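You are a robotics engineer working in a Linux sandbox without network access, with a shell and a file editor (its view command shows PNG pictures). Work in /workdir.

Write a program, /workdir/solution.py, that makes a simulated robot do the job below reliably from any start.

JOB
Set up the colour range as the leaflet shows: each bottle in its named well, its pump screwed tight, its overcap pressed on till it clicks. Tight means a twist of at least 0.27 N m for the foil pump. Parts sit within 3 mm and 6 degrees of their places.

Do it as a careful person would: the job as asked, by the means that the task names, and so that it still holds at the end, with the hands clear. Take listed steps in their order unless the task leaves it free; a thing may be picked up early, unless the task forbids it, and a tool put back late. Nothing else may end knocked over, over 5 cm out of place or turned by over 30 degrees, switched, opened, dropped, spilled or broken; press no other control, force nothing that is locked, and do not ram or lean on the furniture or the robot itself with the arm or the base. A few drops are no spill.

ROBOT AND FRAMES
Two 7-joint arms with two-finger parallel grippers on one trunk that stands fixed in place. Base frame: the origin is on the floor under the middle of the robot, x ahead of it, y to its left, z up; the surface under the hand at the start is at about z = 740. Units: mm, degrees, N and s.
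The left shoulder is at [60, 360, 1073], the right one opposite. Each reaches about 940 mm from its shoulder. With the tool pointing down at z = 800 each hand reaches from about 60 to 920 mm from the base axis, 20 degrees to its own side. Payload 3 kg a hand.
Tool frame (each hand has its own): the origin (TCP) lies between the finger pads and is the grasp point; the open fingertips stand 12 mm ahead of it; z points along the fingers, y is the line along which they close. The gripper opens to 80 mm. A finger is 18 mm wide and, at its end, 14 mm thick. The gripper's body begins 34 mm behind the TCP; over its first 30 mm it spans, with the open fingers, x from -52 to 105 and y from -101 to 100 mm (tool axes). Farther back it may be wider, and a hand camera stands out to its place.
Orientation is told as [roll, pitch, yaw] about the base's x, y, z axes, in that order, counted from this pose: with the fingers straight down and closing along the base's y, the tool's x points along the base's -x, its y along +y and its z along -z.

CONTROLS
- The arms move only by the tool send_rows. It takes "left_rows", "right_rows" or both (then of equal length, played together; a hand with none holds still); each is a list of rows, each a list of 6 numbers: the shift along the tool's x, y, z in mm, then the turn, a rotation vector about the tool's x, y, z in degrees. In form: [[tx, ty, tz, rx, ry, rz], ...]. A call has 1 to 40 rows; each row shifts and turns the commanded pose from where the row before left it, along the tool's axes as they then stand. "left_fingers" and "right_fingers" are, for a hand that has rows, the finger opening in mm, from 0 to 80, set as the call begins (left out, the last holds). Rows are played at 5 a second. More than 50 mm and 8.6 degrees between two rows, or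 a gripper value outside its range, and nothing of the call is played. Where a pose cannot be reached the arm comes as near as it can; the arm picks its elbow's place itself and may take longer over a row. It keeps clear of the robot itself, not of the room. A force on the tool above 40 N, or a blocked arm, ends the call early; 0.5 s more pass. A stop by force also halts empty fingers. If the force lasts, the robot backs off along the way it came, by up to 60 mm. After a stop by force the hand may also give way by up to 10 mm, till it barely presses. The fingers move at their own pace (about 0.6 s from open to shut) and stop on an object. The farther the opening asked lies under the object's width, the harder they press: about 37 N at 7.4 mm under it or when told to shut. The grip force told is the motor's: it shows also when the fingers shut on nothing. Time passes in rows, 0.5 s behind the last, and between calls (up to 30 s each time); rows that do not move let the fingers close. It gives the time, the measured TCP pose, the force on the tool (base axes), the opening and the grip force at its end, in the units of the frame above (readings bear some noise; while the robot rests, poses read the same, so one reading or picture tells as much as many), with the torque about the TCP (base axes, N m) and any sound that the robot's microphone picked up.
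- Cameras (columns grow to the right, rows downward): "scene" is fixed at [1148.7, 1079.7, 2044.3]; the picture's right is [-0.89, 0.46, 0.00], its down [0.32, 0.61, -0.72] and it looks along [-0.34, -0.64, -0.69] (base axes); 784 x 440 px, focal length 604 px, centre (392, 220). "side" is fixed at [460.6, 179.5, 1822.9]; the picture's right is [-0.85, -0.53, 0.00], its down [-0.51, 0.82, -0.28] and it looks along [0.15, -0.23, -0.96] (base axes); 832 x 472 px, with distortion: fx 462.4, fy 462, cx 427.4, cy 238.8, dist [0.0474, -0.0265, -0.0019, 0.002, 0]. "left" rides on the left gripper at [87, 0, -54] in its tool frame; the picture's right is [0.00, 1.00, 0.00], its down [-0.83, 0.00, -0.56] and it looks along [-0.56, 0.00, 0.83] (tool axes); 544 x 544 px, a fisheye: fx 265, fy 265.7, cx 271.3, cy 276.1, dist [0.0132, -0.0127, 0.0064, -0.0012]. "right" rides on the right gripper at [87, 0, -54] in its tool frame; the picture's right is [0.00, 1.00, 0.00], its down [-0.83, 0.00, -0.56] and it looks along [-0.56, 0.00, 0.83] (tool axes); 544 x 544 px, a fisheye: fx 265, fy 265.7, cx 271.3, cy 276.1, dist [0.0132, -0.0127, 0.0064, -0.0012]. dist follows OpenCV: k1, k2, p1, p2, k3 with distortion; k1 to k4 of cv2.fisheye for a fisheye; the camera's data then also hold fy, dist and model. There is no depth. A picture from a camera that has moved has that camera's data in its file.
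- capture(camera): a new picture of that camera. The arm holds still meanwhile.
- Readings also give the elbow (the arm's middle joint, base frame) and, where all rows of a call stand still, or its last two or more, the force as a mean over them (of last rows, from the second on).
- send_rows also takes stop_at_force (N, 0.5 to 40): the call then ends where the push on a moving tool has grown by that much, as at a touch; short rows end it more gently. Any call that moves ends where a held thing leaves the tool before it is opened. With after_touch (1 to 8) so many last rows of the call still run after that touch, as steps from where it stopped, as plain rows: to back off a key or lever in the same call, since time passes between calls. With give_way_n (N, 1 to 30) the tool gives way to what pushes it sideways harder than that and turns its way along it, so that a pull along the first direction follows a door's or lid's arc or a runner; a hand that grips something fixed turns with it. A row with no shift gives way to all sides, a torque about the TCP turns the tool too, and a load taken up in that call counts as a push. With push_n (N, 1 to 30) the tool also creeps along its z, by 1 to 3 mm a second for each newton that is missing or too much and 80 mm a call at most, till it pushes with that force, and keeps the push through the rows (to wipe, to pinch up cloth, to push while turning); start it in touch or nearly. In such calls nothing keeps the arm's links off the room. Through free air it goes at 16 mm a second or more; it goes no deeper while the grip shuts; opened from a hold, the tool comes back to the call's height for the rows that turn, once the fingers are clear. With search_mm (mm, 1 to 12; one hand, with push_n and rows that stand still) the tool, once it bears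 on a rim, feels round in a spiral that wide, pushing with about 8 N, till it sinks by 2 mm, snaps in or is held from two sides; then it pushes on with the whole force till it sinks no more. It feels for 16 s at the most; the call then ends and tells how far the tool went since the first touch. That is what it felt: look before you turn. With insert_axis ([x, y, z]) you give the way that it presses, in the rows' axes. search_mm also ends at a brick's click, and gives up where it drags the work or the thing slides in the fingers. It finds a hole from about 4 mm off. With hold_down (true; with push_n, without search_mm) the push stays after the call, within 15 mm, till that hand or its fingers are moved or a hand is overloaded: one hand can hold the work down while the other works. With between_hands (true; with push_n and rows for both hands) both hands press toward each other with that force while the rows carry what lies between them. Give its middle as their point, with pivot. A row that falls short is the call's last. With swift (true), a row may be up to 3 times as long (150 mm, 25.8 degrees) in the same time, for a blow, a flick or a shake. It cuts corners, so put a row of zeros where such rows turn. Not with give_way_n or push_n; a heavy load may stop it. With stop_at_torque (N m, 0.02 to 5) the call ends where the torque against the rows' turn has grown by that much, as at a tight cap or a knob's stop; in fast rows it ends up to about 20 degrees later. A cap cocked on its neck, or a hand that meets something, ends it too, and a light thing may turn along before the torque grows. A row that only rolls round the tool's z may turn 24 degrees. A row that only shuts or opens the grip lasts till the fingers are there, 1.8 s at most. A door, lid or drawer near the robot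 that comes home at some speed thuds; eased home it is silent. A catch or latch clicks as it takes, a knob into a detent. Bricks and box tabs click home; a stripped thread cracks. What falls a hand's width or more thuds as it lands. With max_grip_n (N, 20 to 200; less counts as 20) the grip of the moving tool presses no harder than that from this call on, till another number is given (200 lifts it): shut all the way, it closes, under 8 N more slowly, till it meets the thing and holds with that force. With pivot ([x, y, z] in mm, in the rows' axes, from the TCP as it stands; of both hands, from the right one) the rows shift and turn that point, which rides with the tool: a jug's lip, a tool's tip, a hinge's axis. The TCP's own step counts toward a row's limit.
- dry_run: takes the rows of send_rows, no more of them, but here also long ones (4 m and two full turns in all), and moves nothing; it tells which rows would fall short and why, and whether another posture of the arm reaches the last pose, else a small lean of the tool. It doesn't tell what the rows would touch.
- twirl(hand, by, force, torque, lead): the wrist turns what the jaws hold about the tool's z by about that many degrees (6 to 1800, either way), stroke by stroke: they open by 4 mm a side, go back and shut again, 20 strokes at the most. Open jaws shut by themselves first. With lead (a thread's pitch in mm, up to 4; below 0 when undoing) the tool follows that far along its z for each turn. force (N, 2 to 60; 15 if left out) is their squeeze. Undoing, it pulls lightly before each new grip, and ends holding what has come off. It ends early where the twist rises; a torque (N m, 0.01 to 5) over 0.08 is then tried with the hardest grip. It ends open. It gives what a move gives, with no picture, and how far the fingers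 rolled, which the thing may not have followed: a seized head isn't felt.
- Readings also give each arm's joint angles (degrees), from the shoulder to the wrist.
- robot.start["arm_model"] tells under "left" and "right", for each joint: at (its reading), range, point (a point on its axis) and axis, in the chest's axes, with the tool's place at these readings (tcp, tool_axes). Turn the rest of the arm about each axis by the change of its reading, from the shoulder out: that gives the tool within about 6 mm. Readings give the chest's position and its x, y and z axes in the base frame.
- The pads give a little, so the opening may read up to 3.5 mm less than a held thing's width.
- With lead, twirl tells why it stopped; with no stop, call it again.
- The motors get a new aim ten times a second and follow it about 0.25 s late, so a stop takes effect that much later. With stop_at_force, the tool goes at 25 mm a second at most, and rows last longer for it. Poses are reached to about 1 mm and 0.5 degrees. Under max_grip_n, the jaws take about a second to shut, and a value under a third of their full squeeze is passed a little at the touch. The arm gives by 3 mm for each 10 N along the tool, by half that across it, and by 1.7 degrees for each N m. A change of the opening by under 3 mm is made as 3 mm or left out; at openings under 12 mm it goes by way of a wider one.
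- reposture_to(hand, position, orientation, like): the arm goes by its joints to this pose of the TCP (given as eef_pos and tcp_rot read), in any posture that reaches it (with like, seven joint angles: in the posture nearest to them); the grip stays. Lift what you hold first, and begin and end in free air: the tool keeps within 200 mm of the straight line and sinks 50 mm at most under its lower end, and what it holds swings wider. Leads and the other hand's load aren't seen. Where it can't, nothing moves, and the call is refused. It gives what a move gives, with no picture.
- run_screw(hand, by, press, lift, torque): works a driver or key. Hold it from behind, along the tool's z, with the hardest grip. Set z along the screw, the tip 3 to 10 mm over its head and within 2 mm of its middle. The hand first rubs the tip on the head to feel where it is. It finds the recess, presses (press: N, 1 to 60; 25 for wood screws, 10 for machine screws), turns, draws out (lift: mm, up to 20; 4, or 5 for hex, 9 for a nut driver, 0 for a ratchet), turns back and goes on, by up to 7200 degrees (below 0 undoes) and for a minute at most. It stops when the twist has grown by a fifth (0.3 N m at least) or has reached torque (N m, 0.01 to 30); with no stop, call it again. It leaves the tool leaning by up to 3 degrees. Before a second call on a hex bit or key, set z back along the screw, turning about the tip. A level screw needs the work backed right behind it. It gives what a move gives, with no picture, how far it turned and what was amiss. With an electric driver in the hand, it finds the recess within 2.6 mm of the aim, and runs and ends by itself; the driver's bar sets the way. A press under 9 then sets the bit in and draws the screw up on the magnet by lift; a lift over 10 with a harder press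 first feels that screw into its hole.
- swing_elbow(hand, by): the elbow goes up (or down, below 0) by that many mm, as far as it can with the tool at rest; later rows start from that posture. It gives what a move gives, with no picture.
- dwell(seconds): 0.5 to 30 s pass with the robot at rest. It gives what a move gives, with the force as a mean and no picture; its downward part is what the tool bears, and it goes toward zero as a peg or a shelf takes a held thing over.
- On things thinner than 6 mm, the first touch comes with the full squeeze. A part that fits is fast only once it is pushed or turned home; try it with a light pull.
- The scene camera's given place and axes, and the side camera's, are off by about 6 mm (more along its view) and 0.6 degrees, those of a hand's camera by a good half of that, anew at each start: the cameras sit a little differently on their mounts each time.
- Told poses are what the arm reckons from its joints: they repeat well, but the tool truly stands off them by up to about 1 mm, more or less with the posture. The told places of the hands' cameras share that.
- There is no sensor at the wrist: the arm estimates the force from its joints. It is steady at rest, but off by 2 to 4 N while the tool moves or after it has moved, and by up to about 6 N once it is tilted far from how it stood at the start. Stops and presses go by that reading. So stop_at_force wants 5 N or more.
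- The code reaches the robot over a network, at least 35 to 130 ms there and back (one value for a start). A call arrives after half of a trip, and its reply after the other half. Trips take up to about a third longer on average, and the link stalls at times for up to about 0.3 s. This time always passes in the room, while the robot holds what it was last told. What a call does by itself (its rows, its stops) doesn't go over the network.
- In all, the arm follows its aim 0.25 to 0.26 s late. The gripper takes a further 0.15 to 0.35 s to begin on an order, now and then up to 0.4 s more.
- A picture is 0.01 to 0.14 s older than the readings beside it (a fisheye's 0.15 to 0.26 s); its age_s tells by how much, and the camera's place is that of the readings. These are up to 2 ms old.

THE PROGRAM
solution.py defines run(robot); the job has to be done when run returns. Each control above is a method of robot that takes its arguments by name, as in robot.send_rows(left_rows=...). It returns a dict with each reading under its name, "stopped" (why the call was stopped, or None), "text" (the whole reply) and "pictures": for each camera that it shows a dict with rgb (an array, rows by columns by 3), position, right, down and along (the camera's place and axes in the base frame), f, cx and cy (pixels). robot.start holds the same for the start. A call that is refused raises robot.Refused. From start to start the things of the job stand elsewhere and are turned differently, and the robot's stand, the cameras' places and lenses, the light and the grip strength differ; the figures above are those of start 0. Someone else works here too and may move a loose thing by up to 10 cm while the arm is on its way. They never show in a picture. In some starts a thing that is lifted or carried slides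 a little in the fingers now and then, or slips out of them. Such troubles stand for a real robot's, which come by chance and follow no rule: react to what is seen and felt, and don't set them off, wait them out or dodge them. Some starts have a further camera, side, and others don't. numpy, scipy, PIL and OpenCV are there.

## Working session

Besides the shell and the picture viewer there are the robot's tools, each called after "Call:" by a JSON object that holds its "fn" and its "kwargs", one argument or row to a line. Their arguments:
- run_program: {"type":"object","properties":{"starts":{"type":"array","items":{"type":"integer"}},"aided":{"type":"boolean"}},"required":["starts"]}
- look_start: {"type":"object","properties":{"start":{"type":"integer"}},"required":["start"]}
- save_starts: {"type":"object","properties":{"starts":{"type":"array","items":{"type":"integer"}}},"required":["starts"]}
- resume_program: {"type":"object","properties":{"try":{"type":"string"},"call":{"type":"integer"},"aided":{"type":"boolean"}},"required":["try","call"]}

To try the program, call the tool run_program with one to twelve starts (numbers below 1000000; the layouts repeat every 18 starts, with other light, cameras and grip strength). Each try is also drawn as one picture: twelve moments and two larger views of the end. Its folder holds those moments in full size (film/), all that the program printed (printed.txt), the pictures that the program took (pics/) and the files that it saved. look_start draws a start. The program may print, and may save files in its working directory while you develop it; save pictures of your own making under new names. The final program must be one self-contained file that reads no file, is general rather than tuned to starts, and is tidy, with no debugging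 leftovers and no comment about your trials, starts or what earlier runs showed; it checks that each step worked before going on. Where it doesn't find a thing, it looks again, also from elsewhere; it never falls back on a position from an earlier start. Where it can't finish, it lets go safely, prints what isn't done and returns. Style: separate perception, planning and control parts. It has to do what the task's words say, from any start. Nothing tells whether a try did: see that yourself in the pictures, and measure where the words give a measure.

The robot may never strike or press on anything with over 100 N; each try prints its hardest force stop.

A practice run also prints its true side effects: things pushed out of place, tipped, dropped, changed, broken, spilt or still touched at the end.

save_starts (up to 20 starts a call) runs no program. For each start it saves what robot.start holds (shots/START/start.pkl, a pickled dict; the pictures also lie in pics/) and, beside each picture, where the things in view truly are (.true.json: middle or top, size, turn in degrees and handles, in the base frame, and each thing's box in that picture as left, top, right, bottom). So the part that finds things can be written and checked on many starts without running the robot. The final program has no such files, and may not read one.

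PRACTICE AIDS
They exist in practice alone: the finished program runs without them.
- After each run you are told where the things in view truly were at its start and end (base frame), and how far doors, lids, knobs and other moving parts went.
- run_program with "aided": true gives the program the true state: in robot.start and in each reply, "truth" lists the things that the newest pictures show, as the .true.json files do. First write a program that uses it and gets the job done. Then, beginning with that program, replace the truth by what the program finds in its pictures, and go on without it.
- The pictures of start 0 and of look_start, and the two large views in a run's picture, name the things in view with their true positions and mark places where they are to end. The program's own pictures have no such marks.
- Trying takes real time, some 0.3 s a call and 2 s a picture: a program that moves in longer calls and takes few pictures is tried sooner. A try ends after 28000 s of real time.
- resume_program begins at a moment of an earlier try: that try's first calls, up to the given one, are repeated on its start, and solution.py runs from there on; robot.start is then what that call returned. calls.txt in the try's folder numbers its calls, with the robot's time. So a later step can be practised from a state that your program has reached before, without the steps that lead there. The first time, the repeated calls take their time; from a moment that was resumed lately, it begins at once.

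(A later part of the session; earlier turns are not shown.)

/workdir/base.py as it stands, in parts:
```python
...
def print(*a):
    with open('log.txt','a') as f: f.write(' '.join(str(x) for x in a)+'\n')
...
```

```bash
cd /workdir && cat src/d_control.py src/e_job.py dev/log.py dev/survey.py build.py data.py t12.py lay.py
```

```text
# ======================================================================================
# Control: moving one hand, and feeling with it
# ======================================================================================

class Dropped(Trouble):
    """The part left the fingers before they were opened."""


class Link:
    """The robot, and its latest readings."""

    def __init__(self, robot):
        self.robot = robot
        self.readings = robot.start

    def call(self, control, **arguments):
        self.readings = getattr(self.robot, control)(**arguments)
        return self.readings


def rows_through(places, turns):
    """One row for each step from pose to pose."""
    back = turns[:-1].inv()
    return np.c_[back.apply(np.diff(places, axis=0)), (back * turns[1:]).as_rotvec(degrees=True)].tolist()


def rows_along(path, step, sweep=7.5):
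    """Rows that follow a path evenly, each at most so many mm and degrees long."""
    turns = Rotation.from_matrix(path.R)
    lengths = np.maximum(np.linalg.norm(np.diff(path.p, axis=0), axis=1) / step,
                         np.degrees((turns[:-1].inv() * turns[1:]).magnitude()) / sweep)
    marks = np.r_[0, np.cumsum(lengths + 1e-6)]
    even = np.linspace(0, marks[-1], math.ceil(marks[-1]) + 1)
    places = np.stack([np.interp(even, marks, column) for column in path.p.T], 1)
    return rows_through(places, Slerp(marks, turns)(even))


def line(start, end):
    return Pose(np.array([start.p, end.p]), np.array([start.R, end.R]))


class Hand:
    """One arm with its gripper. Moves start from the measured pose."""
    DOWNWARD = np.diag([-1.0, 1.0, -1.0])
    STILL = [0.0] * 6
    FAST, BRISK, CAREFUL = 32.0, 22.0, 12.0

    def __init__(self, link, side):
        self.link, self.side = link, side
        self.load = None

    def _reading(self, name):
        return self.link.readings[f"{self.side}_{name}"]

    @property
    def pose(self):
        R = Rotation.from_euler("xyz", self._reading("tcp_rot"), degrees=True).as_matrix() @ self.DOWNWARD
        return Pose(np.array(self._reading("eef_pos"), float), R)

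    @property
    def joints(self):
        return np.radians(self._reading("joint angles"))

    @property
    def width(self):
        return self._reading("width")

    @property
    def force(self):
        return np.array(self._reading("ft_force"), float)

    @property
    def torque(self):
        return np.array(self._reading("torque"), float)

    def play(self, rows, fingers=None, **options):
        """Plays rows and tells why they were stopped, if they were."""
        if fingers is not None:
            options[f"{self.side}_fingers"] = float(fingers)
        for first in range(0, len(rows), 40):
            reply = self.link.call("send_rows", **{f"{self.side}_rows": rows[first:first + 40]}, **options)
            if reply["stopped"]:
                return reply["stopped"]
        return None

    def follow(self, path, step, fingers=None):
        """Goes along a path through free air."""
        stopped = self.play(rows_along(path, step), fingers)
        if stopped or np.linalg.norm(self.pose.p - path.p[-1]) > 8:
            raise Trouble(f"the {self.side} arm did not get through: {stopped}")

    def move(self, pose, step=CAREFUL, fingers=None):
        self.follow(line(self.pose, pose), step, fingers)

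    def can_follow(self, path):
        keep = np.unique(np.linspace(0, len(path.p) - 1, 30).round().astype(int))
        rows = rows_through(np.vstack([self.pose.p, path.p[keep]]), Rotation.from_matrix([self.pose.R, *path.R[keep]]))
        return "fall short" not in self.link.robot.dry_run(**{f"{self.side}_rows": rows})["text"]

    def travel(self, path):
        """Straight up to the path's start, and along it."""
        if path.p[0, 2] - self.pose.p[2] > 1:
            self.move(path.at(0), self.BRISK)
        self.follow(Pose(np.vstack([self.pose.p, path.p[1:]]), np.vstack([self.pose.R[None], path.R[1:]])), self.FAST)

    def reposture(self, pose, q):
        angles = Rotation.from_matrix(pose.R @ self.DOWNWARD).as_euler("xyz", degrees=True)
        self.link.call("reposture_to", hand=self.side, position=pose.p.tolist(), orientation=angles.tolist(),
                       like=np.degrees(q).tolist())

    def rest(self, seconds=0.5):
        self.link.call("dwell", seconds=seconds)

    def picture(self):
        """A picture of the hand's camera, taken at rest."""
        self.rest()
        return self.link.robot.capture(camera=self.side)["pictures"][self.side]


# ======================================================================================
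# The job
# ======================================================================================

class Job:
    # Viewpoints: a target in the station's frame, then the camera's azimuth, elevation and distance from it.
    PLINTH_VIEWS = (((0, 0, 0), 180, 62, 330), ((0, 30, 0), 110, 55, 290), ((0, 10, 0), 180, 85, 250),
                    ((0, 20, 0), 240, 58, 280), ((0, 40, 0), 160, 40, 350))
    TABLE_VIEWS = {"left": (((200, 60, 60), 170, 40, 400), ((-110, 160, -15), 180, 70, 290),
                            ((-110, 400, -15), 180, 70, 290), ((-40, 340, -15), 100, 52, 340),
                            ((30, 500, -15), 180, 70, 290), ((130, 380, -15), 180, 68, 300),
                            ((70, 180, -15), 180, 72, 290), ((-50, 290, -15), 250, 55, 320)),
                   "right": (((-117, -300, 100), 180, 55, 220), ((-110, -60, -15), 180, 75, 290))}

    def __init__(self, robot):
        self.link = Link(robot)
        self.hands = {side: Hand(self.link, side) for side in SIDES}
        self.planner = Planner(robot.start)
        self.mounts = {side: np.zeros(6) for side in SIDES}
        self.world = None
        self.active = None

    def relief(self, without=()):
        return Relief(self.world, [part for part in self.world.parts if part not in without])

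    def use(self, side):
        """The hand that works next; the other one makes room."""
        if self.active != side:
            self.active = side
            self.go_above(self.planner.parking(SIDES[1 - SIDES.index(side)]))
        return self.hands[side]

    def go_above(self, stop):
        """Brings a hand over a stop, at a height that is clear of everything."""
        hand = self.hands[stop.side]
        body = hand_points(hand.width, hand.load)
        for path in self.planner.routes(hand.pose, hand.joints, stop, self.relief(), body):
            if hand.can_follow(path):
                hand.travel(path)
                return
        raise Trouble(f"no route for the {stop.side} arm")

    def view(self, hand):
        view = View(hand.picture(), hand.pose, hand.width)
        view.pose = view.mounted(self.mounts[hand.side])
        return view

    def look(self, wish, sides=SIDES, subject=None):
        """A view from about the wished place, by the hand that can best take it; None if none can."""
        relief, blinds = self.relief(), self.relief(without=[subject])
        stops = [self.planner.viewpoint(hand.side, relief, blinds, wish, hand.joints, hand.load, hand.width)
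                 for hand in map(self.hands.get, sides)]
        stop = min(filter(None, stops), key=lambda stop: stop.cost + 4 * (stop.side != self.active), default=None)
        if stop is None:
            return None
        hand = self.use(stop.side)
        self.go_above(stop)
        if np.linalg.norm(hand.pose.p - stop.pose.p) > 5:
            hand.move(stop.pose, Hand.BRISK)
        return self.view(hand)

    def tour(self, side, wishes, mirrored=False):
        station, sign = self.world.station, -1 if mirrored else 1
        views = [self.look(Wish(station.outer(np.array(target) * [1, sign, 1]),
                                bearing(station.R[:, 0]) + sign * azimuth, elevation, distance), [side])
                 for target, azimuth, elevation, distance in wishes]
        return [view for view in views if view]

    def survey(self):
        pictures = self.link.robot.start["pictures"]
        first = [View(picture, self.hands[name].pose if name in SIDES else None) for name, picture in pictures.items()]
        self.world = World(locate_station(first))
        views, near = {}, {}
        for side in ("right", "left"):
            near[side] = self.tour(side, self.PLINTH_VIEWS, mirrored=side == "right")
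            views[side] = near[side] + self.tour(side, self.TABLE_VIEWS[side])
        station, self.mounts, misfits = calibrate(self.world.station, near)
        self.world = World(station)
        for side in SIDES:
            for view in views[side]:
                view.pose = view.mounted(self.mounts[side])
        return views, misfits


# ---------------- development aids (not part of the final file)
import pickle, json, time, traceback, builtins
from PIL import Image
np.set_printoptions(precision=1, suppress=True, linewidth=220)
def log(*a):
    with open('log.txt', 'a') as f: f.write(' '.join(str(x) for x in a) + '\n')
DEV = {'n': 0, 'calls': 0, 'truth': None}
_call = Link.call
def _logged(self, control, **kw):
    r = _call(self, control, **kw); DEV['calls'] += 1
    side = kw.get('hand') or ('left' if 'left_rows' in kw else 'right' if 'right_rows' in kw else None)
    if side:
        known = ('time', 'left_', 'right_', 'chest', 'left j', 'right j')
        extra = [x for x in r['text'].split('\n') if x and not x.startswith(known)]
        opts = {k: v for k, v in kw.items() if not k.endswith('rows') and k not in ('hand', 'position', 'orientation', 'like')}
        log(' ', DEV['calls'], side[0], control if control != 'send_rows' else len(kw[side + '_rows']), opts or '', 't', r['time'], 'p', r[side + '_eef_pos'], 'r', np.array(r[side + '_tcp_rot']).round(), 'q', np.array(r[side + '_joint angles']).round(),
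            'F', r[side + '_ft_force'], 'T', r[side + '_torque'], 'w', r[side + '_width'], extra or '')
    return r
Link.call = _logged
_picture = Hand.picture
def _saved(self):
    self.rest(); r = self.link.robot.capture(camera=self.side); p = r['pictures'][self.side]; DEV['n'] += 1; DEV['calls'] += 1
    DEV['truth'] = r.get('truth') or self.link.readings.get('truth')
    rec = {k: v for k, v in p.items() if k != 'rgb'}
    rec.update(side=self.side, tool=tuple(self.pose), width=self.width, truth=DEV['truth'], mounts=getattr(DEV.get('job'), 'mounts', None),
               load=self.load and (self.load.shape.name, self.load.foot, self.load.axis), tag=DEV.get('tag'))
    pickle.dump(rec, open(f"v{DEV['n']:03d}.pkl", 'wb')); Image.fromarray(p['rgb']).save(f"v{DEV['n']:03d}.png")
    log('  pic', DEV['n'], self.side, DEV.get('tag') or '')
    return p
Hand.picture = _saved
def truth_parts(T):
    out = []
    for t in T:
        shape = {'display bottle': BOTTLE, 'foil pump': PUMP, 'pump overcap': CAP}.get(t['name'])
        if shape is None: continue
        c = np.array(t['centre'], float); axis = UP.copy() if t['tilt'] < 45 else -heading(t['yaw'])
        out.append(Part(shape, c - axis * (36 - 72 if shape is PUMP else shape.top / 2), axis))
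    return out
def run(robot):
    job = Job(robot); DEV['job'] = job
    try:
        DEV['tag'] = 'survey'
        views, misfits = job.survey()
        log('station', job.world.station.p, bearing(job.world.station.R[:, 0]), {k: v.round(2).tolist() for k, v in job.mounts.items()}, np.round(misfits, 2).tolist())
        T = pickle.loads(TRUTH)[LAYOUT(robot)]
        pickle.dump({'station': tuple(job.world.station), 'mounts': job.mounts, 'truth': T}, open('cal.pkl', 'wb'))
        job.world.loose = truth_parts(T); job.world.surveyed = True
        rng = np.random.default_rng(int(robot.start['left_eef_pos'][0]))
        for i, part in enumerate(job.world.loose):
            if part.shape is CAP:
                for k in (0, 180):
                    DEV['tag'] = ('cap', i); job.look(Wish(part.middle, bearing(part.axis) + k + rng.uniform(-20, 20), 48, 170), subject=part)
            elif part.shape is BOTTLE and (part.lying or i == 4):
                for k in (150, 240):
                    DEV['tag'] = ('bottle', i); job.look(Wish(part.middle, k, 55, 220), subject=part)
    except Exception:
        log(traceback.format_exc()); print('failed')
def LAYOUT(robot):
    c = [t['centre'] for t in robot.start['truth'] if t['name'] == 'display bottle']
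    return max(range(18), key=lambda s: sum(min(np.linalg.norm(np.array(t['centre']) - x) for t in pickle.loads(TRUTH)[s]) < 4 for x in c))
import sys,glob
def source(extra=()):
    return ''.join(open(f).read() for f in sorted(glob.glob('/workdir/src/*.py'))+list(extra))
if __name__=='__main__':
    s=source(sys.argv[1:]); compile(s,'solution.py','exec'); open('/workdir/solution.py','w').write(s); open('/workdir/sol.py','w').write(source())
    print(len(s.split('\n')),'lines')
from sol import *
import pickle,glob,time
from PIL import Image
np.set_printoptions(precision=1,suppress=True,linewidth=200)
SH={'display bottle':BOTTLE,'foil pump':PUMP,'pump overcap':CAP}
def truth_parts(T):
    out=[];nb=0
    for t in T:
        shape=SH.get(t['name'])
        if shape is None: continue
        c=np.array(t['centre'],float)+[0,0,.5]; axis=UP.copy() if t['tilt']<45 else -heading(t['yaw']) if shape is CAP else heading(90.*round(t['yaw']/90)%180*-1+90+(t['yaw']+45)%90-45)
        out.append(Part(shape,c-axis*(-36 if shape is PUMP else shape.top/2),axis))
        if shape is BOTTLE: out[-1].colour=WELL_NAMES[nb%5]; nb+=1
    return out
def loadview(f,mounts=None):
    r=pickle.load(open(f,'rb')); r['rgb']=np.array(Image.open(f[:-4]+'.png')); v=View(r,Pose(*r['tool']),r['width'])
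    v.pose=v.mounted((mounts or r['mounts'])[r['side']]); v.rec=r; v.tag=r['tag']; v.side=r['side']; return v
def load(d):
    cal=pickle.load(open(d+'/cal.pkl','rb')); V=[loadview(f,cal['mounts']) for f in sorted(glob.glob(d+'/v*.pkl'))]
    return World(Pose(*cal['station'])),V,truth_parts(cal['truth'])
def crop(v,P,half=26,n=130,up=None):
    """virtual pinhole view looking at P; half-width in mm at P"""
    z=unit(P-v.pose.p); R=frame(z,np.cross(z,UP if up is None else up)); g=np.linspace(-half,half,n)
    X,Y=np.meshgrid(g,g); pts=P+X[...,None]*R[:,0]+Y[...,None]*R[:,1]
    uv=v.project(pts).astype(np.float32); return cv2.remap(v.rgb,uv,None,cv2.INTER_CUBIC)
def sheet(ims,cols,f='v/a.png'):
    ims=list(ims)+[ims[0]*0]*(-len(ims)%cols)
    Image.fromarray(np.vstack([np.hstack(ims[i:i+cols]) for i in range(0,len(ims),cols)]).astype(np.uint8)).save(f)
RUNS=sorted(glob.glob('runs/019_start*'))
def overlay(v,part,half=80,n=400,spacing=3,gain=1.5,centre=None,up=None):
    P=part.middle if centre is None else centre
    z=unit(P-v.pose.p); R=frame(z,np.cross(z,UP if up is None else up)); im=crop(v,P,half,n,up).astype(float); im=np.clip((im-np.median(im))*gain+110,0,255).astype(np.uint8)
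    pts,_,w=outline(part.shape,part.foot[None],part.axis[None],v.pose.p,spacing); q=(pts[0]-v.pose.p)@R; q=q[:,:2]/q[:,2:]*np.linalg.norm(P-v.pose.p)
    for (x,y),k in zip((q+half)/(2*half)*(n-1),w[0]):
        if k>0.05: cv2.circle(im,(int(round(x)),int(round(y))),1,(255,0,0) if k>0.7 else (0,255,0),-1)
    return im
from data import *
rows=pickle.load(open('caprows.pkl','rb')); cache={}
def stat(cap,v):
    r=cap.middle-v.pose.p; c=dot(unit(r),cap.axis); a=cap.axis*np.sign(c); far=cap.middle+a*13.5
    side=unit(np.cross(a,r)); low=unit(np.cross(a,side)); low*=np.sign(dot(low,r))
    im=v.rgb.astype(np.float32); f=lambda P:v.sample(im,v.project(P))
    w=np.linspace(-7.5,7.5,11); h=np.sqrt(10.3**2-w*w)
    lens=f(far+w[:,None,None]*side+(h[:,None]*np.linspace(-.3,.55,4))[...,None]*low)
    wall=f(far+w[:,None,None]*side+h[:,None,None]*low-np.linspace(2.5,6,4)[:,None]*a)
    out=f(cap.point(np.linspace(2,26,7))[:,None]+np.outer([-15,15],side)).reshape(-1,3)
    return np.median((wall-lens).mean(1),0),np.median(wall,(0,1))-np.median(out,0), np.median(out,0)
R={}
for r in rows:
    d='runs/019_start'+r['d']
    if d not in cache: cache={d:load(d)}
    v=cache[d][1][r['v']]; st,k,o=stat(Part(CAP,*r['cap']),v)
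    r['x']=st.mean()/max(k.mean(),15); r['k']=k.mean(); R.setdefault((r['d'],r['i']),[]).append(r)
for sg in(-1,1):
    for lo,hi in((.08,.15),(.15,.22),(.22,.3),(.3,.38),(.38,.5),(.5,.62),(.62,.8)):
        x=np.array([r['x'] for r in rows if lo<r['c']*sg<=hi and r['D']<330]); print(sg,lo,len(x),np.round(np.quantile(x,[.05,.15,.25,.5,.75,.85,.95]),2).tolist())
for k,L in R.items(): print(k,' '.join(f"{r['x']:.2f}{'*' if r['near'] else ''}" for r in L if .15<-r['c']),'|',' '.join(f"{r['x']:.2f}{'*' if r['near'] else ''}" for r in L if .15<r['c']))
from cam import *
def layout(s):
    T=json.load(open(f'sv/{s}/truth.json')); P=[t for t in T if t['name']=='foil pump']; rx,ry,_=P[0]['centre']
    return np.array([rx+117.3,ry+196.5,0]),[t for t in T if t['name']=='display bottle'],[t for t in T if t['name']=='pump overcap']
if __name__=='__main__':
  ims=[]
  for s in range(18):
    O,B,C=layout(s)
    print(s,O[:2],'B',[(int(b['centre'][0]-O[0]),int(b['centre'][1]-O[1]))+(('L',int(b['yaw'])) if b['tilt']>45 else ()) for b in B],'C',[(int(b['centre'][0]-O[0]),int(b['centre'][1]-O[1])) for b in C])
    c=Cam(loadpic(f'sv/{s}/L4.pkl')); 
    o=c.ortho(O[0]-260,O[0]+420,O[1]-560,O[1]+660,742,res=3.0)
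    for y in range(-500,700,100): cv2.line(o,(int((660-y)/3),88),(int((660-y)/3),92),(255,0,0))
    cv2.putText(o,str(s),(5,20),0,0.7,(255,255,0),2); ims.append(o)
  ims+=[ims[0]*0]*2
  Image.fromarray(np.vstack([np.hstack(ims[i:i+4]) for i in range(0,20,4)])).save('v/a.png')
```

View /workdir/start0/pics/000_scene.png

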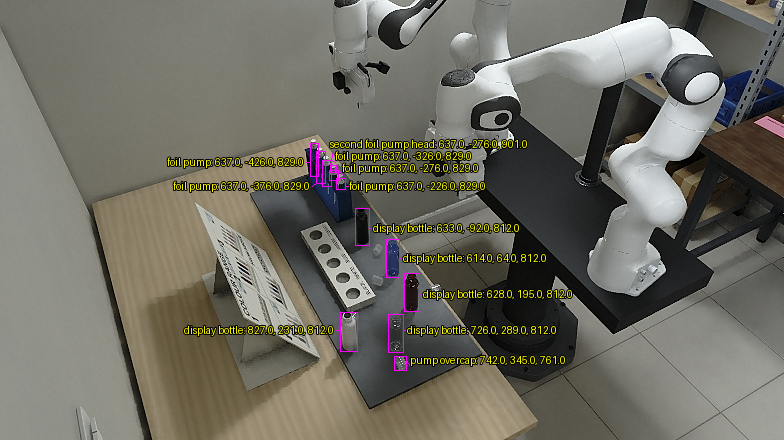

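```bash
cd /workdir && python lay.py && ls runs/016_start7 runs/016_start7/pics | head -80 && ls runs && cat ex12.py | head -120
```

```text
0 [754.3 -29.5] B [(-121, -62), (72, 260), (-140, 93), (-126, 224), (-28, 318)] C [(-207, 210), (-83, 107), (-12, 374), (-138, 2), (33, 192)]
1 [ 754.3 -129.5] B [(-169, 72), (102, 332), (-3, 220), (82, 56), (-75, 513, 'L', -179)] C [(-111, 167), (-6, 336), (-189, 289), (-152, 472), (70, 236)]
2 [754.3 -29.5] B [(56, 238), (73, 425), (-194, 96), (-41, 329), (-194, 429)] C [(-119, 163), (29, 298), (70, 154), (-134, 264), (-207, 273)]
3 [ 604.3 -129.5] B [(-89, -107), (-201, 372), (-205, 246), (-156, 170), (39, 428)] C [(-5, 196), (-133, 48), (-86, -3), (-104, 240), (-179, 46)]
4 [654.3 -29.5] B [(-129, 32), (-90, 502, 'L', 0), (-162, 121), (-88, 147), (-197, 223)] C [(-181, 312), (0, 390), (-92, 83), (-48, 218), (-89, 398)]
5 [704.3 -29.5] B [(-165, -47), (7, 255), (-111, 56), (170, 327, 'L', 86), (5, 345)] C [(-113, 394), (-198, 273), (-62, 275), (-196, 174), (-13, 431)]
6 [704.3 -79.5] B [(103, 299), (-193, 386), (-16, 323), (-135, 320), (85, 156)] C [(-82, 351), (-190, 250), (-46, 261), (-116, 76), (-88, -14)]
7 [604.3 -29.5] B [(-126, 160), (94, 375), (-100, 305), (-123, 97), (-57, 426)] C [(-179, 116), (86, 164), (40, 226), (-157, 38), (-130, -87)]
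8 [604.3  20.5] B [(-144, 167), (84, 317), (64, 213), (-153, 436), (-104, 73)] C [(-171, 243), (-15, 329), (-120, -23), (76, 158), (69, -5)]
9 [ 654.3 -129.5] B [(-176, 420), (-100, 55), (-166, 319), (12, 368), (-96, 290)] C [(61, 181), (-165, 77), (-10, 288), (-136, -73), (-122, 218)]
10 [654.3 -79.5] B [(-105, 164), (0, 372), (43, 262), (67, 125), (40, 503, 'L', -10)] C [(40, 212), (-190, 204), (-149, 35), (-151, 248), (-88, -91)]
11 [604.3 -29.5] B [(72, 168), (-116, -24), (-145, 501, 'L', 180), (86, 389), (14, 398)] C [(-48, 297), (-173, 340), (-9, 270), (-192, 202), (-196, -67)]
12 [654.3 -29.5] B [(-170, 258), (93, 392), (-142, 107), (-179, 424), (-103, 438)] C [(-203, 161), (26, 342), (31, 385), (-152, -51), (-128, 184)]
13 [ 604.3 -129.5] B [(17, 371), (-71, 387), (73, 86), (80, 329), (-65, 328)] C [(-130, 417), (84, 280), (-184, 177), (-22, 230), (-121, 129)]
14 [604.3 -29.5] B [(-88, 127), (-129, 422), (-174, 20), (-32, 245), (171, 289, 'L', 98)] C [(-179, 435), (-192, 338), (-170, 115), (79, 348), (66, 61)]
15 [704.3 -29.5] B [(-127, 212), (101, 326), (-86, 58), (-71, 393), (-174, 102)] C [(-203, 195), (-131, 395), (-201, 293), (-188, -105), (-195, 401)]
16 [654.3 -29.5] B [(-109, -23), (-167, 274), (-138, 54), (-33, 395), (169, 382, 'L', -90)] C [(26, 192), (195, 262), (53, 386), (-133, 109), (-195, 430)]
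17 [ 554.3 -129.5] B [(-89, 212), (100, 314), (32, 331), (78, 126), (-23, 257)] C [(58, 412), (-120, 51), (49, 238), (-191, 347), (-102, -24)]
runs/016_start7:
c0.pkl
c0.png
c1.pkl
c1.png
c2.pkl
c2.png
c3.pkl
c3.png
c4.pkl
c4.png
c5.pkl
c5.png
c6.pkl
c6.png
c7.pkl
c7.png
c8.pkl
c8.png
c9.pkl
c9.png
calls.txt
film
film.png
log.txt
pics
printed.txt
solution.py

runs/016_start7/pics:
126_left.json
126_left.png
129_left.json
129_left.png
132_left.json
132_left.png
138_left.json
138_left.png
140_left.json
140_left.png
142_left.json
142_left.png
144_left.json
144_left.png
148_left.json
148_left.png
156_left.json
156_left.png
158_left.json
158_left.png
002_start0
003_start0
003_start1
003_start2
003_start3
003_start4
003_start5
003_start6
003_start7
003_start8
004_start10
004_start11
004_start12
004_start13
004_start14
004_start15
004_start16
004_start17
004_start9
005_start12
005_start7
006_start7
007_start12
008_start7
009_start7
010_start7
011_start7
012_start7
013_start7
014_start7
015_start7
016_start7
017_start7
018_start0
019_start18
019_start19
019_start20
019_start21
019_start22
019_start23
019_start24
019_start25
019_start26
def run(robot):
    b=Bot(robot); h='left'
    def rp(h,p,R,like=None):
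        t=b.last['time']
        try:
            kw=dict(like=like) if like is not None else {}
            b.last=robot.reposture_to(hand=h,position=list(map(float,p)),orientation=list(map(float,R2rpy(R))),**kw); b.sync(h); b.show(h,'rp %.1f'%(b.last['time']-t)); print(b.last[h+'_joint angles'],b.last[h+'_elbow'],list(b.last))
        except robot.Refused as e: print('refused',e)
    r=robot.dry_run(left_rows=[[0,0,100,0,0,0],[0,0,0,0,0,150],[0,0,0,0,0,150],[0,-900,0,0,0,0]]); print({k:v for k,v in r.items() if k not in('pictures','truth')})
    r=robot.dry_run(left_rows=[[0,0,100,0,0,0]]); print({k:v for k,v in r.items() if k not in('pictures','truth')})
    rp(h,[500,200,1100],rpy2R([0,0,120])); b.snap(h,'d0')
    rp(h,[500,200,1100],rpy2R([0,0,-170])); b.snap(h,'d1')
    rp(h,[500,200,1100],frame(az(0),[0,0,-1]),[0,0,0,130,0,150,0]); b.snap(h,'d2'); b.snap('scene','s0')
    rp(h,[600,100,1050],frame(az(-20),[0,0,1]),[59,56,-6,91,-117,69,-26]); b.snap(h,'d3'); b.snap('scene','s1')
    rp(h,[600,300,1100],rpy2R([0,0,0]),[5,-5,3,125,0,60,8])
    rp(h,[600,300,1100],rpy2R([0,0,0]),[45,-5,-40,125,0,60,8])
    rp(h,[600,100,900],rpy2R([0,0,0]),[5,-5,3,125,0,60,8]) if 0 else None
    b.move(h,[700,350,1100],[0,-30,-60],hold=4); b.snap(h,'d4'); b.snap('scene','s2')
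    h='right'
    b.move(h,[430,-150,1020],[0,0,-90],hold=4); b.snap(h,'d5')
    b.move(h,[520,-250,1050],[0,0,90],hold=4); b.snap(h,'d6')
    b.move(h,[560,-380,1000],[0,0,180],hold=4); b.snap(h,'d7')
    b.move(h,[560,-380,1100],[0,0,90],hold=4); b.move(h,[560,-380,1100],[0,0,0],hold=4)
    b.move(h,[600,-400,1100],[0,-50,-40],hold=4); b.snap(h,'d8')
    b.move(h,[650,-300,1100],[0,-50,30],hold=4); b.snap(h,'d9')
```

View /workdir/v/a.png

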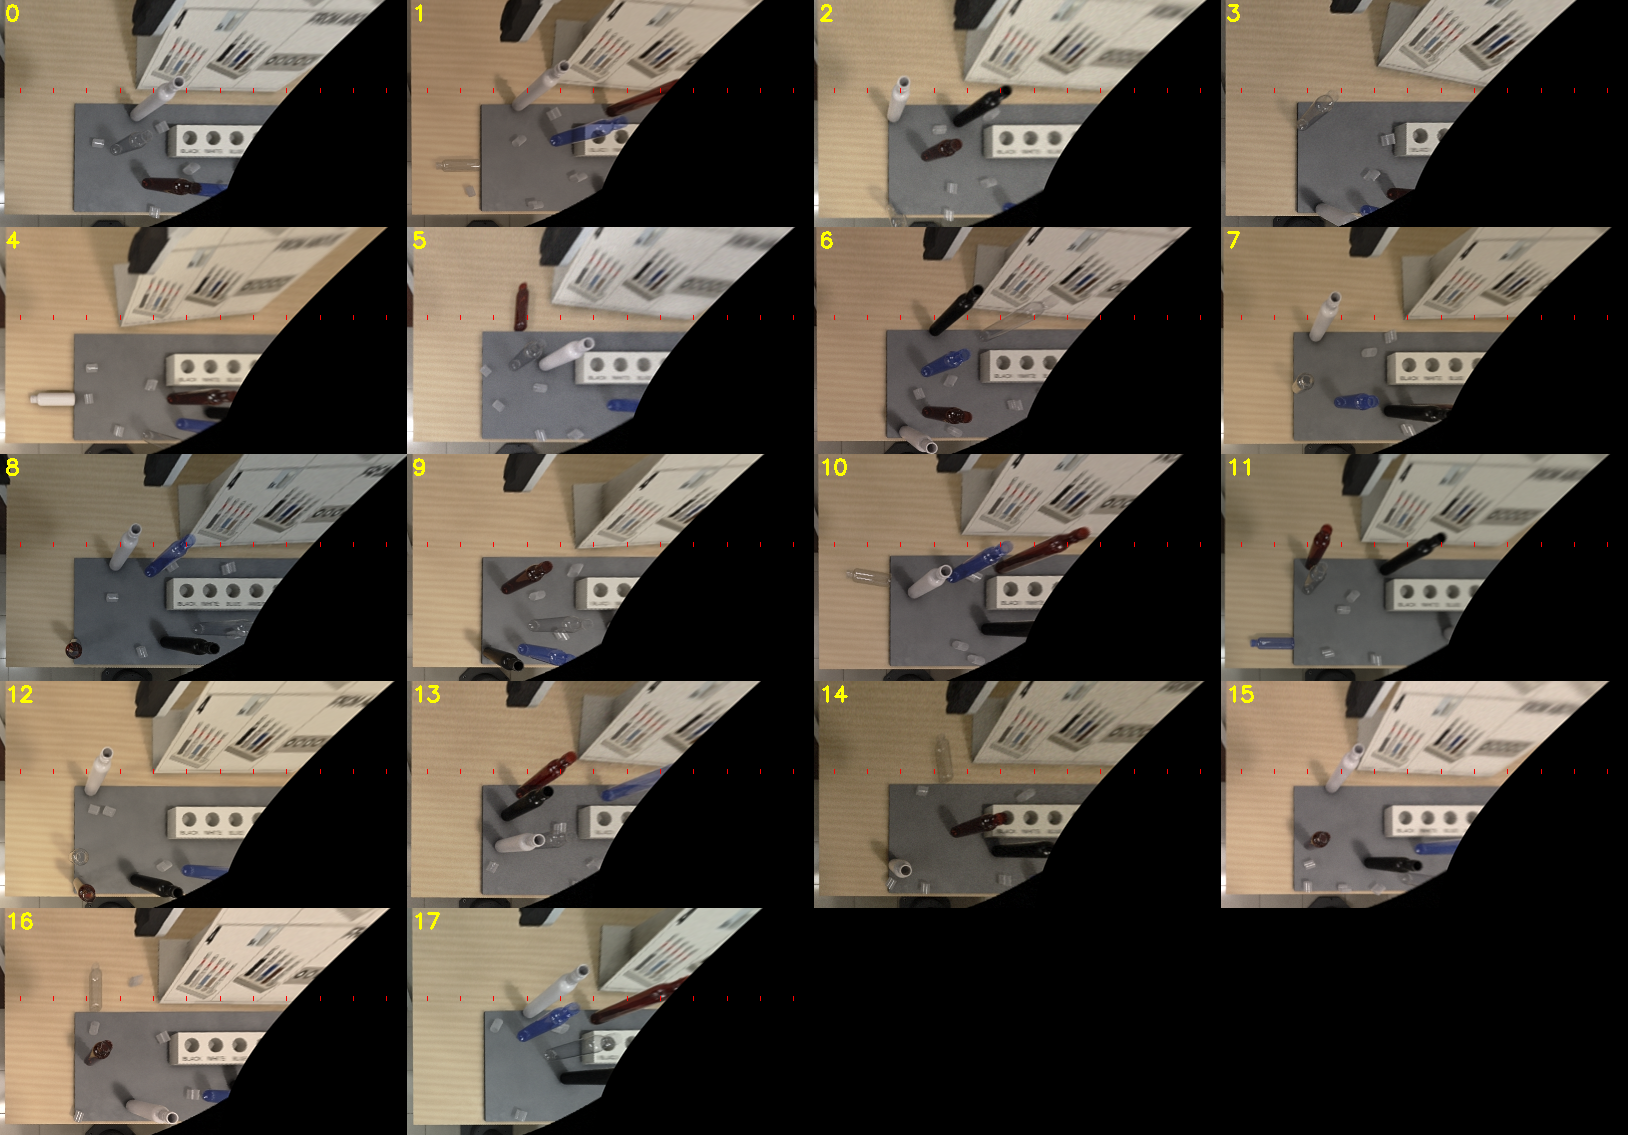

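```bash
cd /workdir && ls runs/006_start7/*.png runs/015_start7/*.png runs/008_start7/*.png && python -c "
from PIL import Image; import numpy as np,glob
fs=sorted(glob.glob('runs/016_start7/c*.png'))[:4]+[f for f in sorted(glob.glob('runs/006_start7/*.png')) if 'film' not in f][:8]
print(fs)
ims=[np.array(Image.open(f).convert('RGB').resize((400,400))) for f in fs]
ims+=[ims[0]*0]*(-len(ims)%4)
Image.fromarray(np.vstack([np.hstack(ims[i:i+4]) for i in range(0,len(ims),4)])).save('v/a.png')"; cat runs/016_start7/log.txt | cut -c1-220 | tail -40
```

```text
runs/006_start7/a0.png
runs/006_start7/a1.png
runs/006_start7/a2.png
runs/006_start7/a3.png
runs/006_start7/a4.png
runs/006_start7/b0.png
runs/006_start7/b1.png
runs/006_start7/b2.png
runs/006_start7/b3.png
runs/006_start7/b4.png
runs/006_start7/b5.png
runs/006_start7/b6.png
runs/006_start7/film.png
runs/008_start7/c0.png
runs/008_start7/film.png
runs/015_start7/c0.png
runs/015_start7/c1.png
runs/015_start7/c2.png
runs/015_start7/c3.png
runs/015_start7/c4.png
runs/015_start7/c5.png
runs/015_start7/c6.png
runs/015_start7/c7.png
runs/015_start7/c8.png
runs/015_start7/c9.png
runs/015_start7/film.png
['runs/016_start7/c0.png', 'runs/016_start7/c1.png', 'runs/016_start7/c2.png', 'runs/016_start7/c3.png', 'runs/006_start7/a0.png', 'runs/006_start7/a1.png', 'runs/006_start7/a2.png', 'runs/006_start7/a3.png', 'runs/006_start7/a4.png', 'runs/006_start7/b0.png', 'runs/006_start7/b1.png', 'runs/006_start7/b2.png']
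 r t 191.9 p [499.8, -299.6, 1099.7] r [0.0, 0.2, -0.2] F [-2.0, 0.3, 0.1] T [-0.05, -0.24, 0.01] w 40.3 g 0.2 
 l t 195.6 p [644.3, 198.4, 979.9] r [-0.1, 0.2, 95.1] F [1.6, 0.6, 2.1] T [0.06, 0.0, 0.09] w 36.1 g 0.1 
 l t 199.9 p [644.9, 198.0, 800.3] r [0.0, 0.2, 95.1] F [1.9, -0.7, 0.4] T [0.02, 0.22, 0.06] w 36.1 g 0.2 
 l t 202.1 p [644.0, 197.9, 764.1] r [0.0, 0.2, 95.1] F [1.1, 1.3, 1.2] T [-0.01, 0.0, 0.05] w 36.1 g 0.0 
grip l t 204.9 p [644.1, 197.9, 764.1] r [0.0, 0.2, 95.1] F [1.0, 1.3, 1.1] T [0.01, 0.0, 0.05] w 21.8 g 17.3 
      cap [644.0, 197.0, 761.0] -135.0 90 pump [607.0, 99.0, 831.0] 0
 l t 207.5 p [644.6, 198.4, 1000.1] r [0.0, 0.2, 95.1] F [0.3, -0.1, 0.2] T [0.17, -0.11, 0.02] w 21.8 g 17.2 
      cap [645.0, 197.0, 997.0] -134.0 90 pump [607.0, 99.0, 831.0] 0
 l t 210.7 p [644.7, 198.0, 1000.1] r [-0.1, 0.2, 0.3] F [0.9, 0.1, 1.5] T [-0.13, -0.11, 0.31] w 21.8 g 17.1 
 l t 213.7 p [644.8, 198.0, 999.7] r [-0.2, 0.1, -89.8] F [0.3, 0.5, 0.4] T [0.18, -0.27, 0.06] w 21.8 g 17.7 
 l t 217.2 p [605.7, 103.0, 980.0] r [166.3, -89.9, 103.8] F [2.8, 1.2, 0.0] T [0.22, -0.03, -0.26] w 21.8 g 17.5 
[-21.1, 29.2, 29.4, 119.5, 86.6, 75.8, -145.7]
      cap [606.0, 100.0, 979.0] 90.0 1 pump [607.0, 99.0, 831.0] 0
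 l t 218.6 p [605.8, 102.1, 934.7] r [164.5, -89.9, 105.6] F [2.0, 1.3, 0.4] T [0.17, -0.14, -0.17] w 21.8 g 17.6 
      cap [606.0, 99.0, 934.0] 90.0 1 pump [607.0, 99.0, 831.0] 0
down l t 222.0 p [606.5, 102.3, 903.3] r [162.7, -89.9, 107.4] F [1.2, 2.7, 2.2] T [0.19, 0.03, -0.07] w 21.8 g 17.6 ["stopped in row 13 (left hand): the force on the tool changed by as much as was asked; the commanded p
      cap [606.0, 99.0, 902.0] 90.0 1 pump [606.0, 99.0, 831.0] 0
 l t 224.2 p [606.5, 102.3, 903.2] r [164.1, -89.9, 106.0] F [1.2, 2.7, 0.8] T [0.17, 0.03, -0.09] w 39.8 g 0.0 
      cap [606.0, 99.0, 902.0] 89.0 0 pump [607.0, 99.0, 831.0] 0
 l t 225.7 p [605.6, 101.4, 944.6] r [165.4, -89.9, 104.7] F [2.7, 1.0, 0.6] T [0.15, 0.06, -0.23] w 39.8 g 0.1 
      cap [606.0, 99.0, 902.0] 89.0 0 pump [607.0, 99.0, 831.0] 0
 l t 229.3 p [605.6, 101.4, 944.6] r [165.4, -89.9, 104.7] F [2.9, 1.2, 0.6] T [0.19, 0.06, -0.24] w 0.0 g 0.2 
down l t 231.6 p [606.1, 101.1, 924.9] r [165.7, -89.9, 104.4] F [0.5, 1.6, 1.6] T [0.2, 0.14, 0.02] w 0.0 g 0.1 ["stopped in row 9 (left hand): the force on the tool changed by as much as was asked; the commanded pose n
      cap [607.0, 99.0, 902.0] 89.0 0 pump [607.0, 99.0, 831.0] 0
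 l t 233.0 p [605.9, 101.1, 924.7] r [153.0, -89.8, 117.1] F [0.9, 1.4, 6.8] T [0.24, 0.19, -0.06] w 0.0 g 0.0 
      cap [607.0, 99.0, 902.0] 89.0 0 pump [607.0, 99.0, 830.0] 0
 l t 234.1 p [606.1, 100.8, 924.4] r [128.8, -90.0, 141.2] F [0.7, 0.6, 12.8] T [0.32, 0.23, -0.03] w 0.0 g 0.1 
      cap [607.0, 99.0, 902.0] 89.0 0 pump [607.0, 99.0, 830.0] 0
 l t 235.3 p [606.0, 100.8, 924.1] r [133.0, -89.8, 137.0] F [1.0, 0.7, 17.3] T [0.3, 0.2, -0.05] w 0.0 g 0.2 
      cap [607.0, 98.0, 901.0] 89.0 1 pump [607.0, 99.0, 830.0] 0
 l t 236.4 p [605.9, 100.8, 923.2] r [105.0, -90.0, 165.0] F [0.6, 1.8, 20.5] T [0.42, 0.3, -0.04] w 0.0 g 0.3 ['heard: snap']
      cap [607.0, 99.0, 901.0] 89.0 0 pump [607.0, 99.0, 830.0] 0
 l t 237.6 p [606.2, 100.6, 923.1] r [115.5, -90.0, 154.5] F [-0.2, 2.1, 26.7] T [0.45, 0.36, 0.01] w 0.0 g 0.3 
      cap [607.0, 98.0, 901.0] 89.0 0 pump [607.0, 98.0, 830.0] 0
 l t 238.8 p [606.4, 100.5, 923.3] r [116.4, -90.0, 153.5] F [-0.5, 2.6, 29.4] T [0.46, 0.38, -0.03] w 0.0 g 1.1 
      cap [607.0, 98.0, 900.0] 89.0 0 pump [607.0, 98.0, 830.0] 0
 l t 239.9 p [606.2, 100.7, 923.2] r [124.3, -89.9, 145.7] F [-1.0, 2.5, 34.7] T [0.46, 0.37, 0.02] w 0.0 g 1.7 
      cap [607.0, 98.0, 900.0] 89.0 0 pump [607.0, 98.0, 830.0] 0
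 l t 241.7 p [605.5, 101.2, 960.8] r [-50.8, -90.0, -39.1] F [0.6, 1.5, 0.8] T [0.3, -0.02, 0.03] w 0.0 g 0.1 
      cap [607.0, 98.0, 901.0] 89.0 0 pump [607.0, 98.0, 831.0] 0
```

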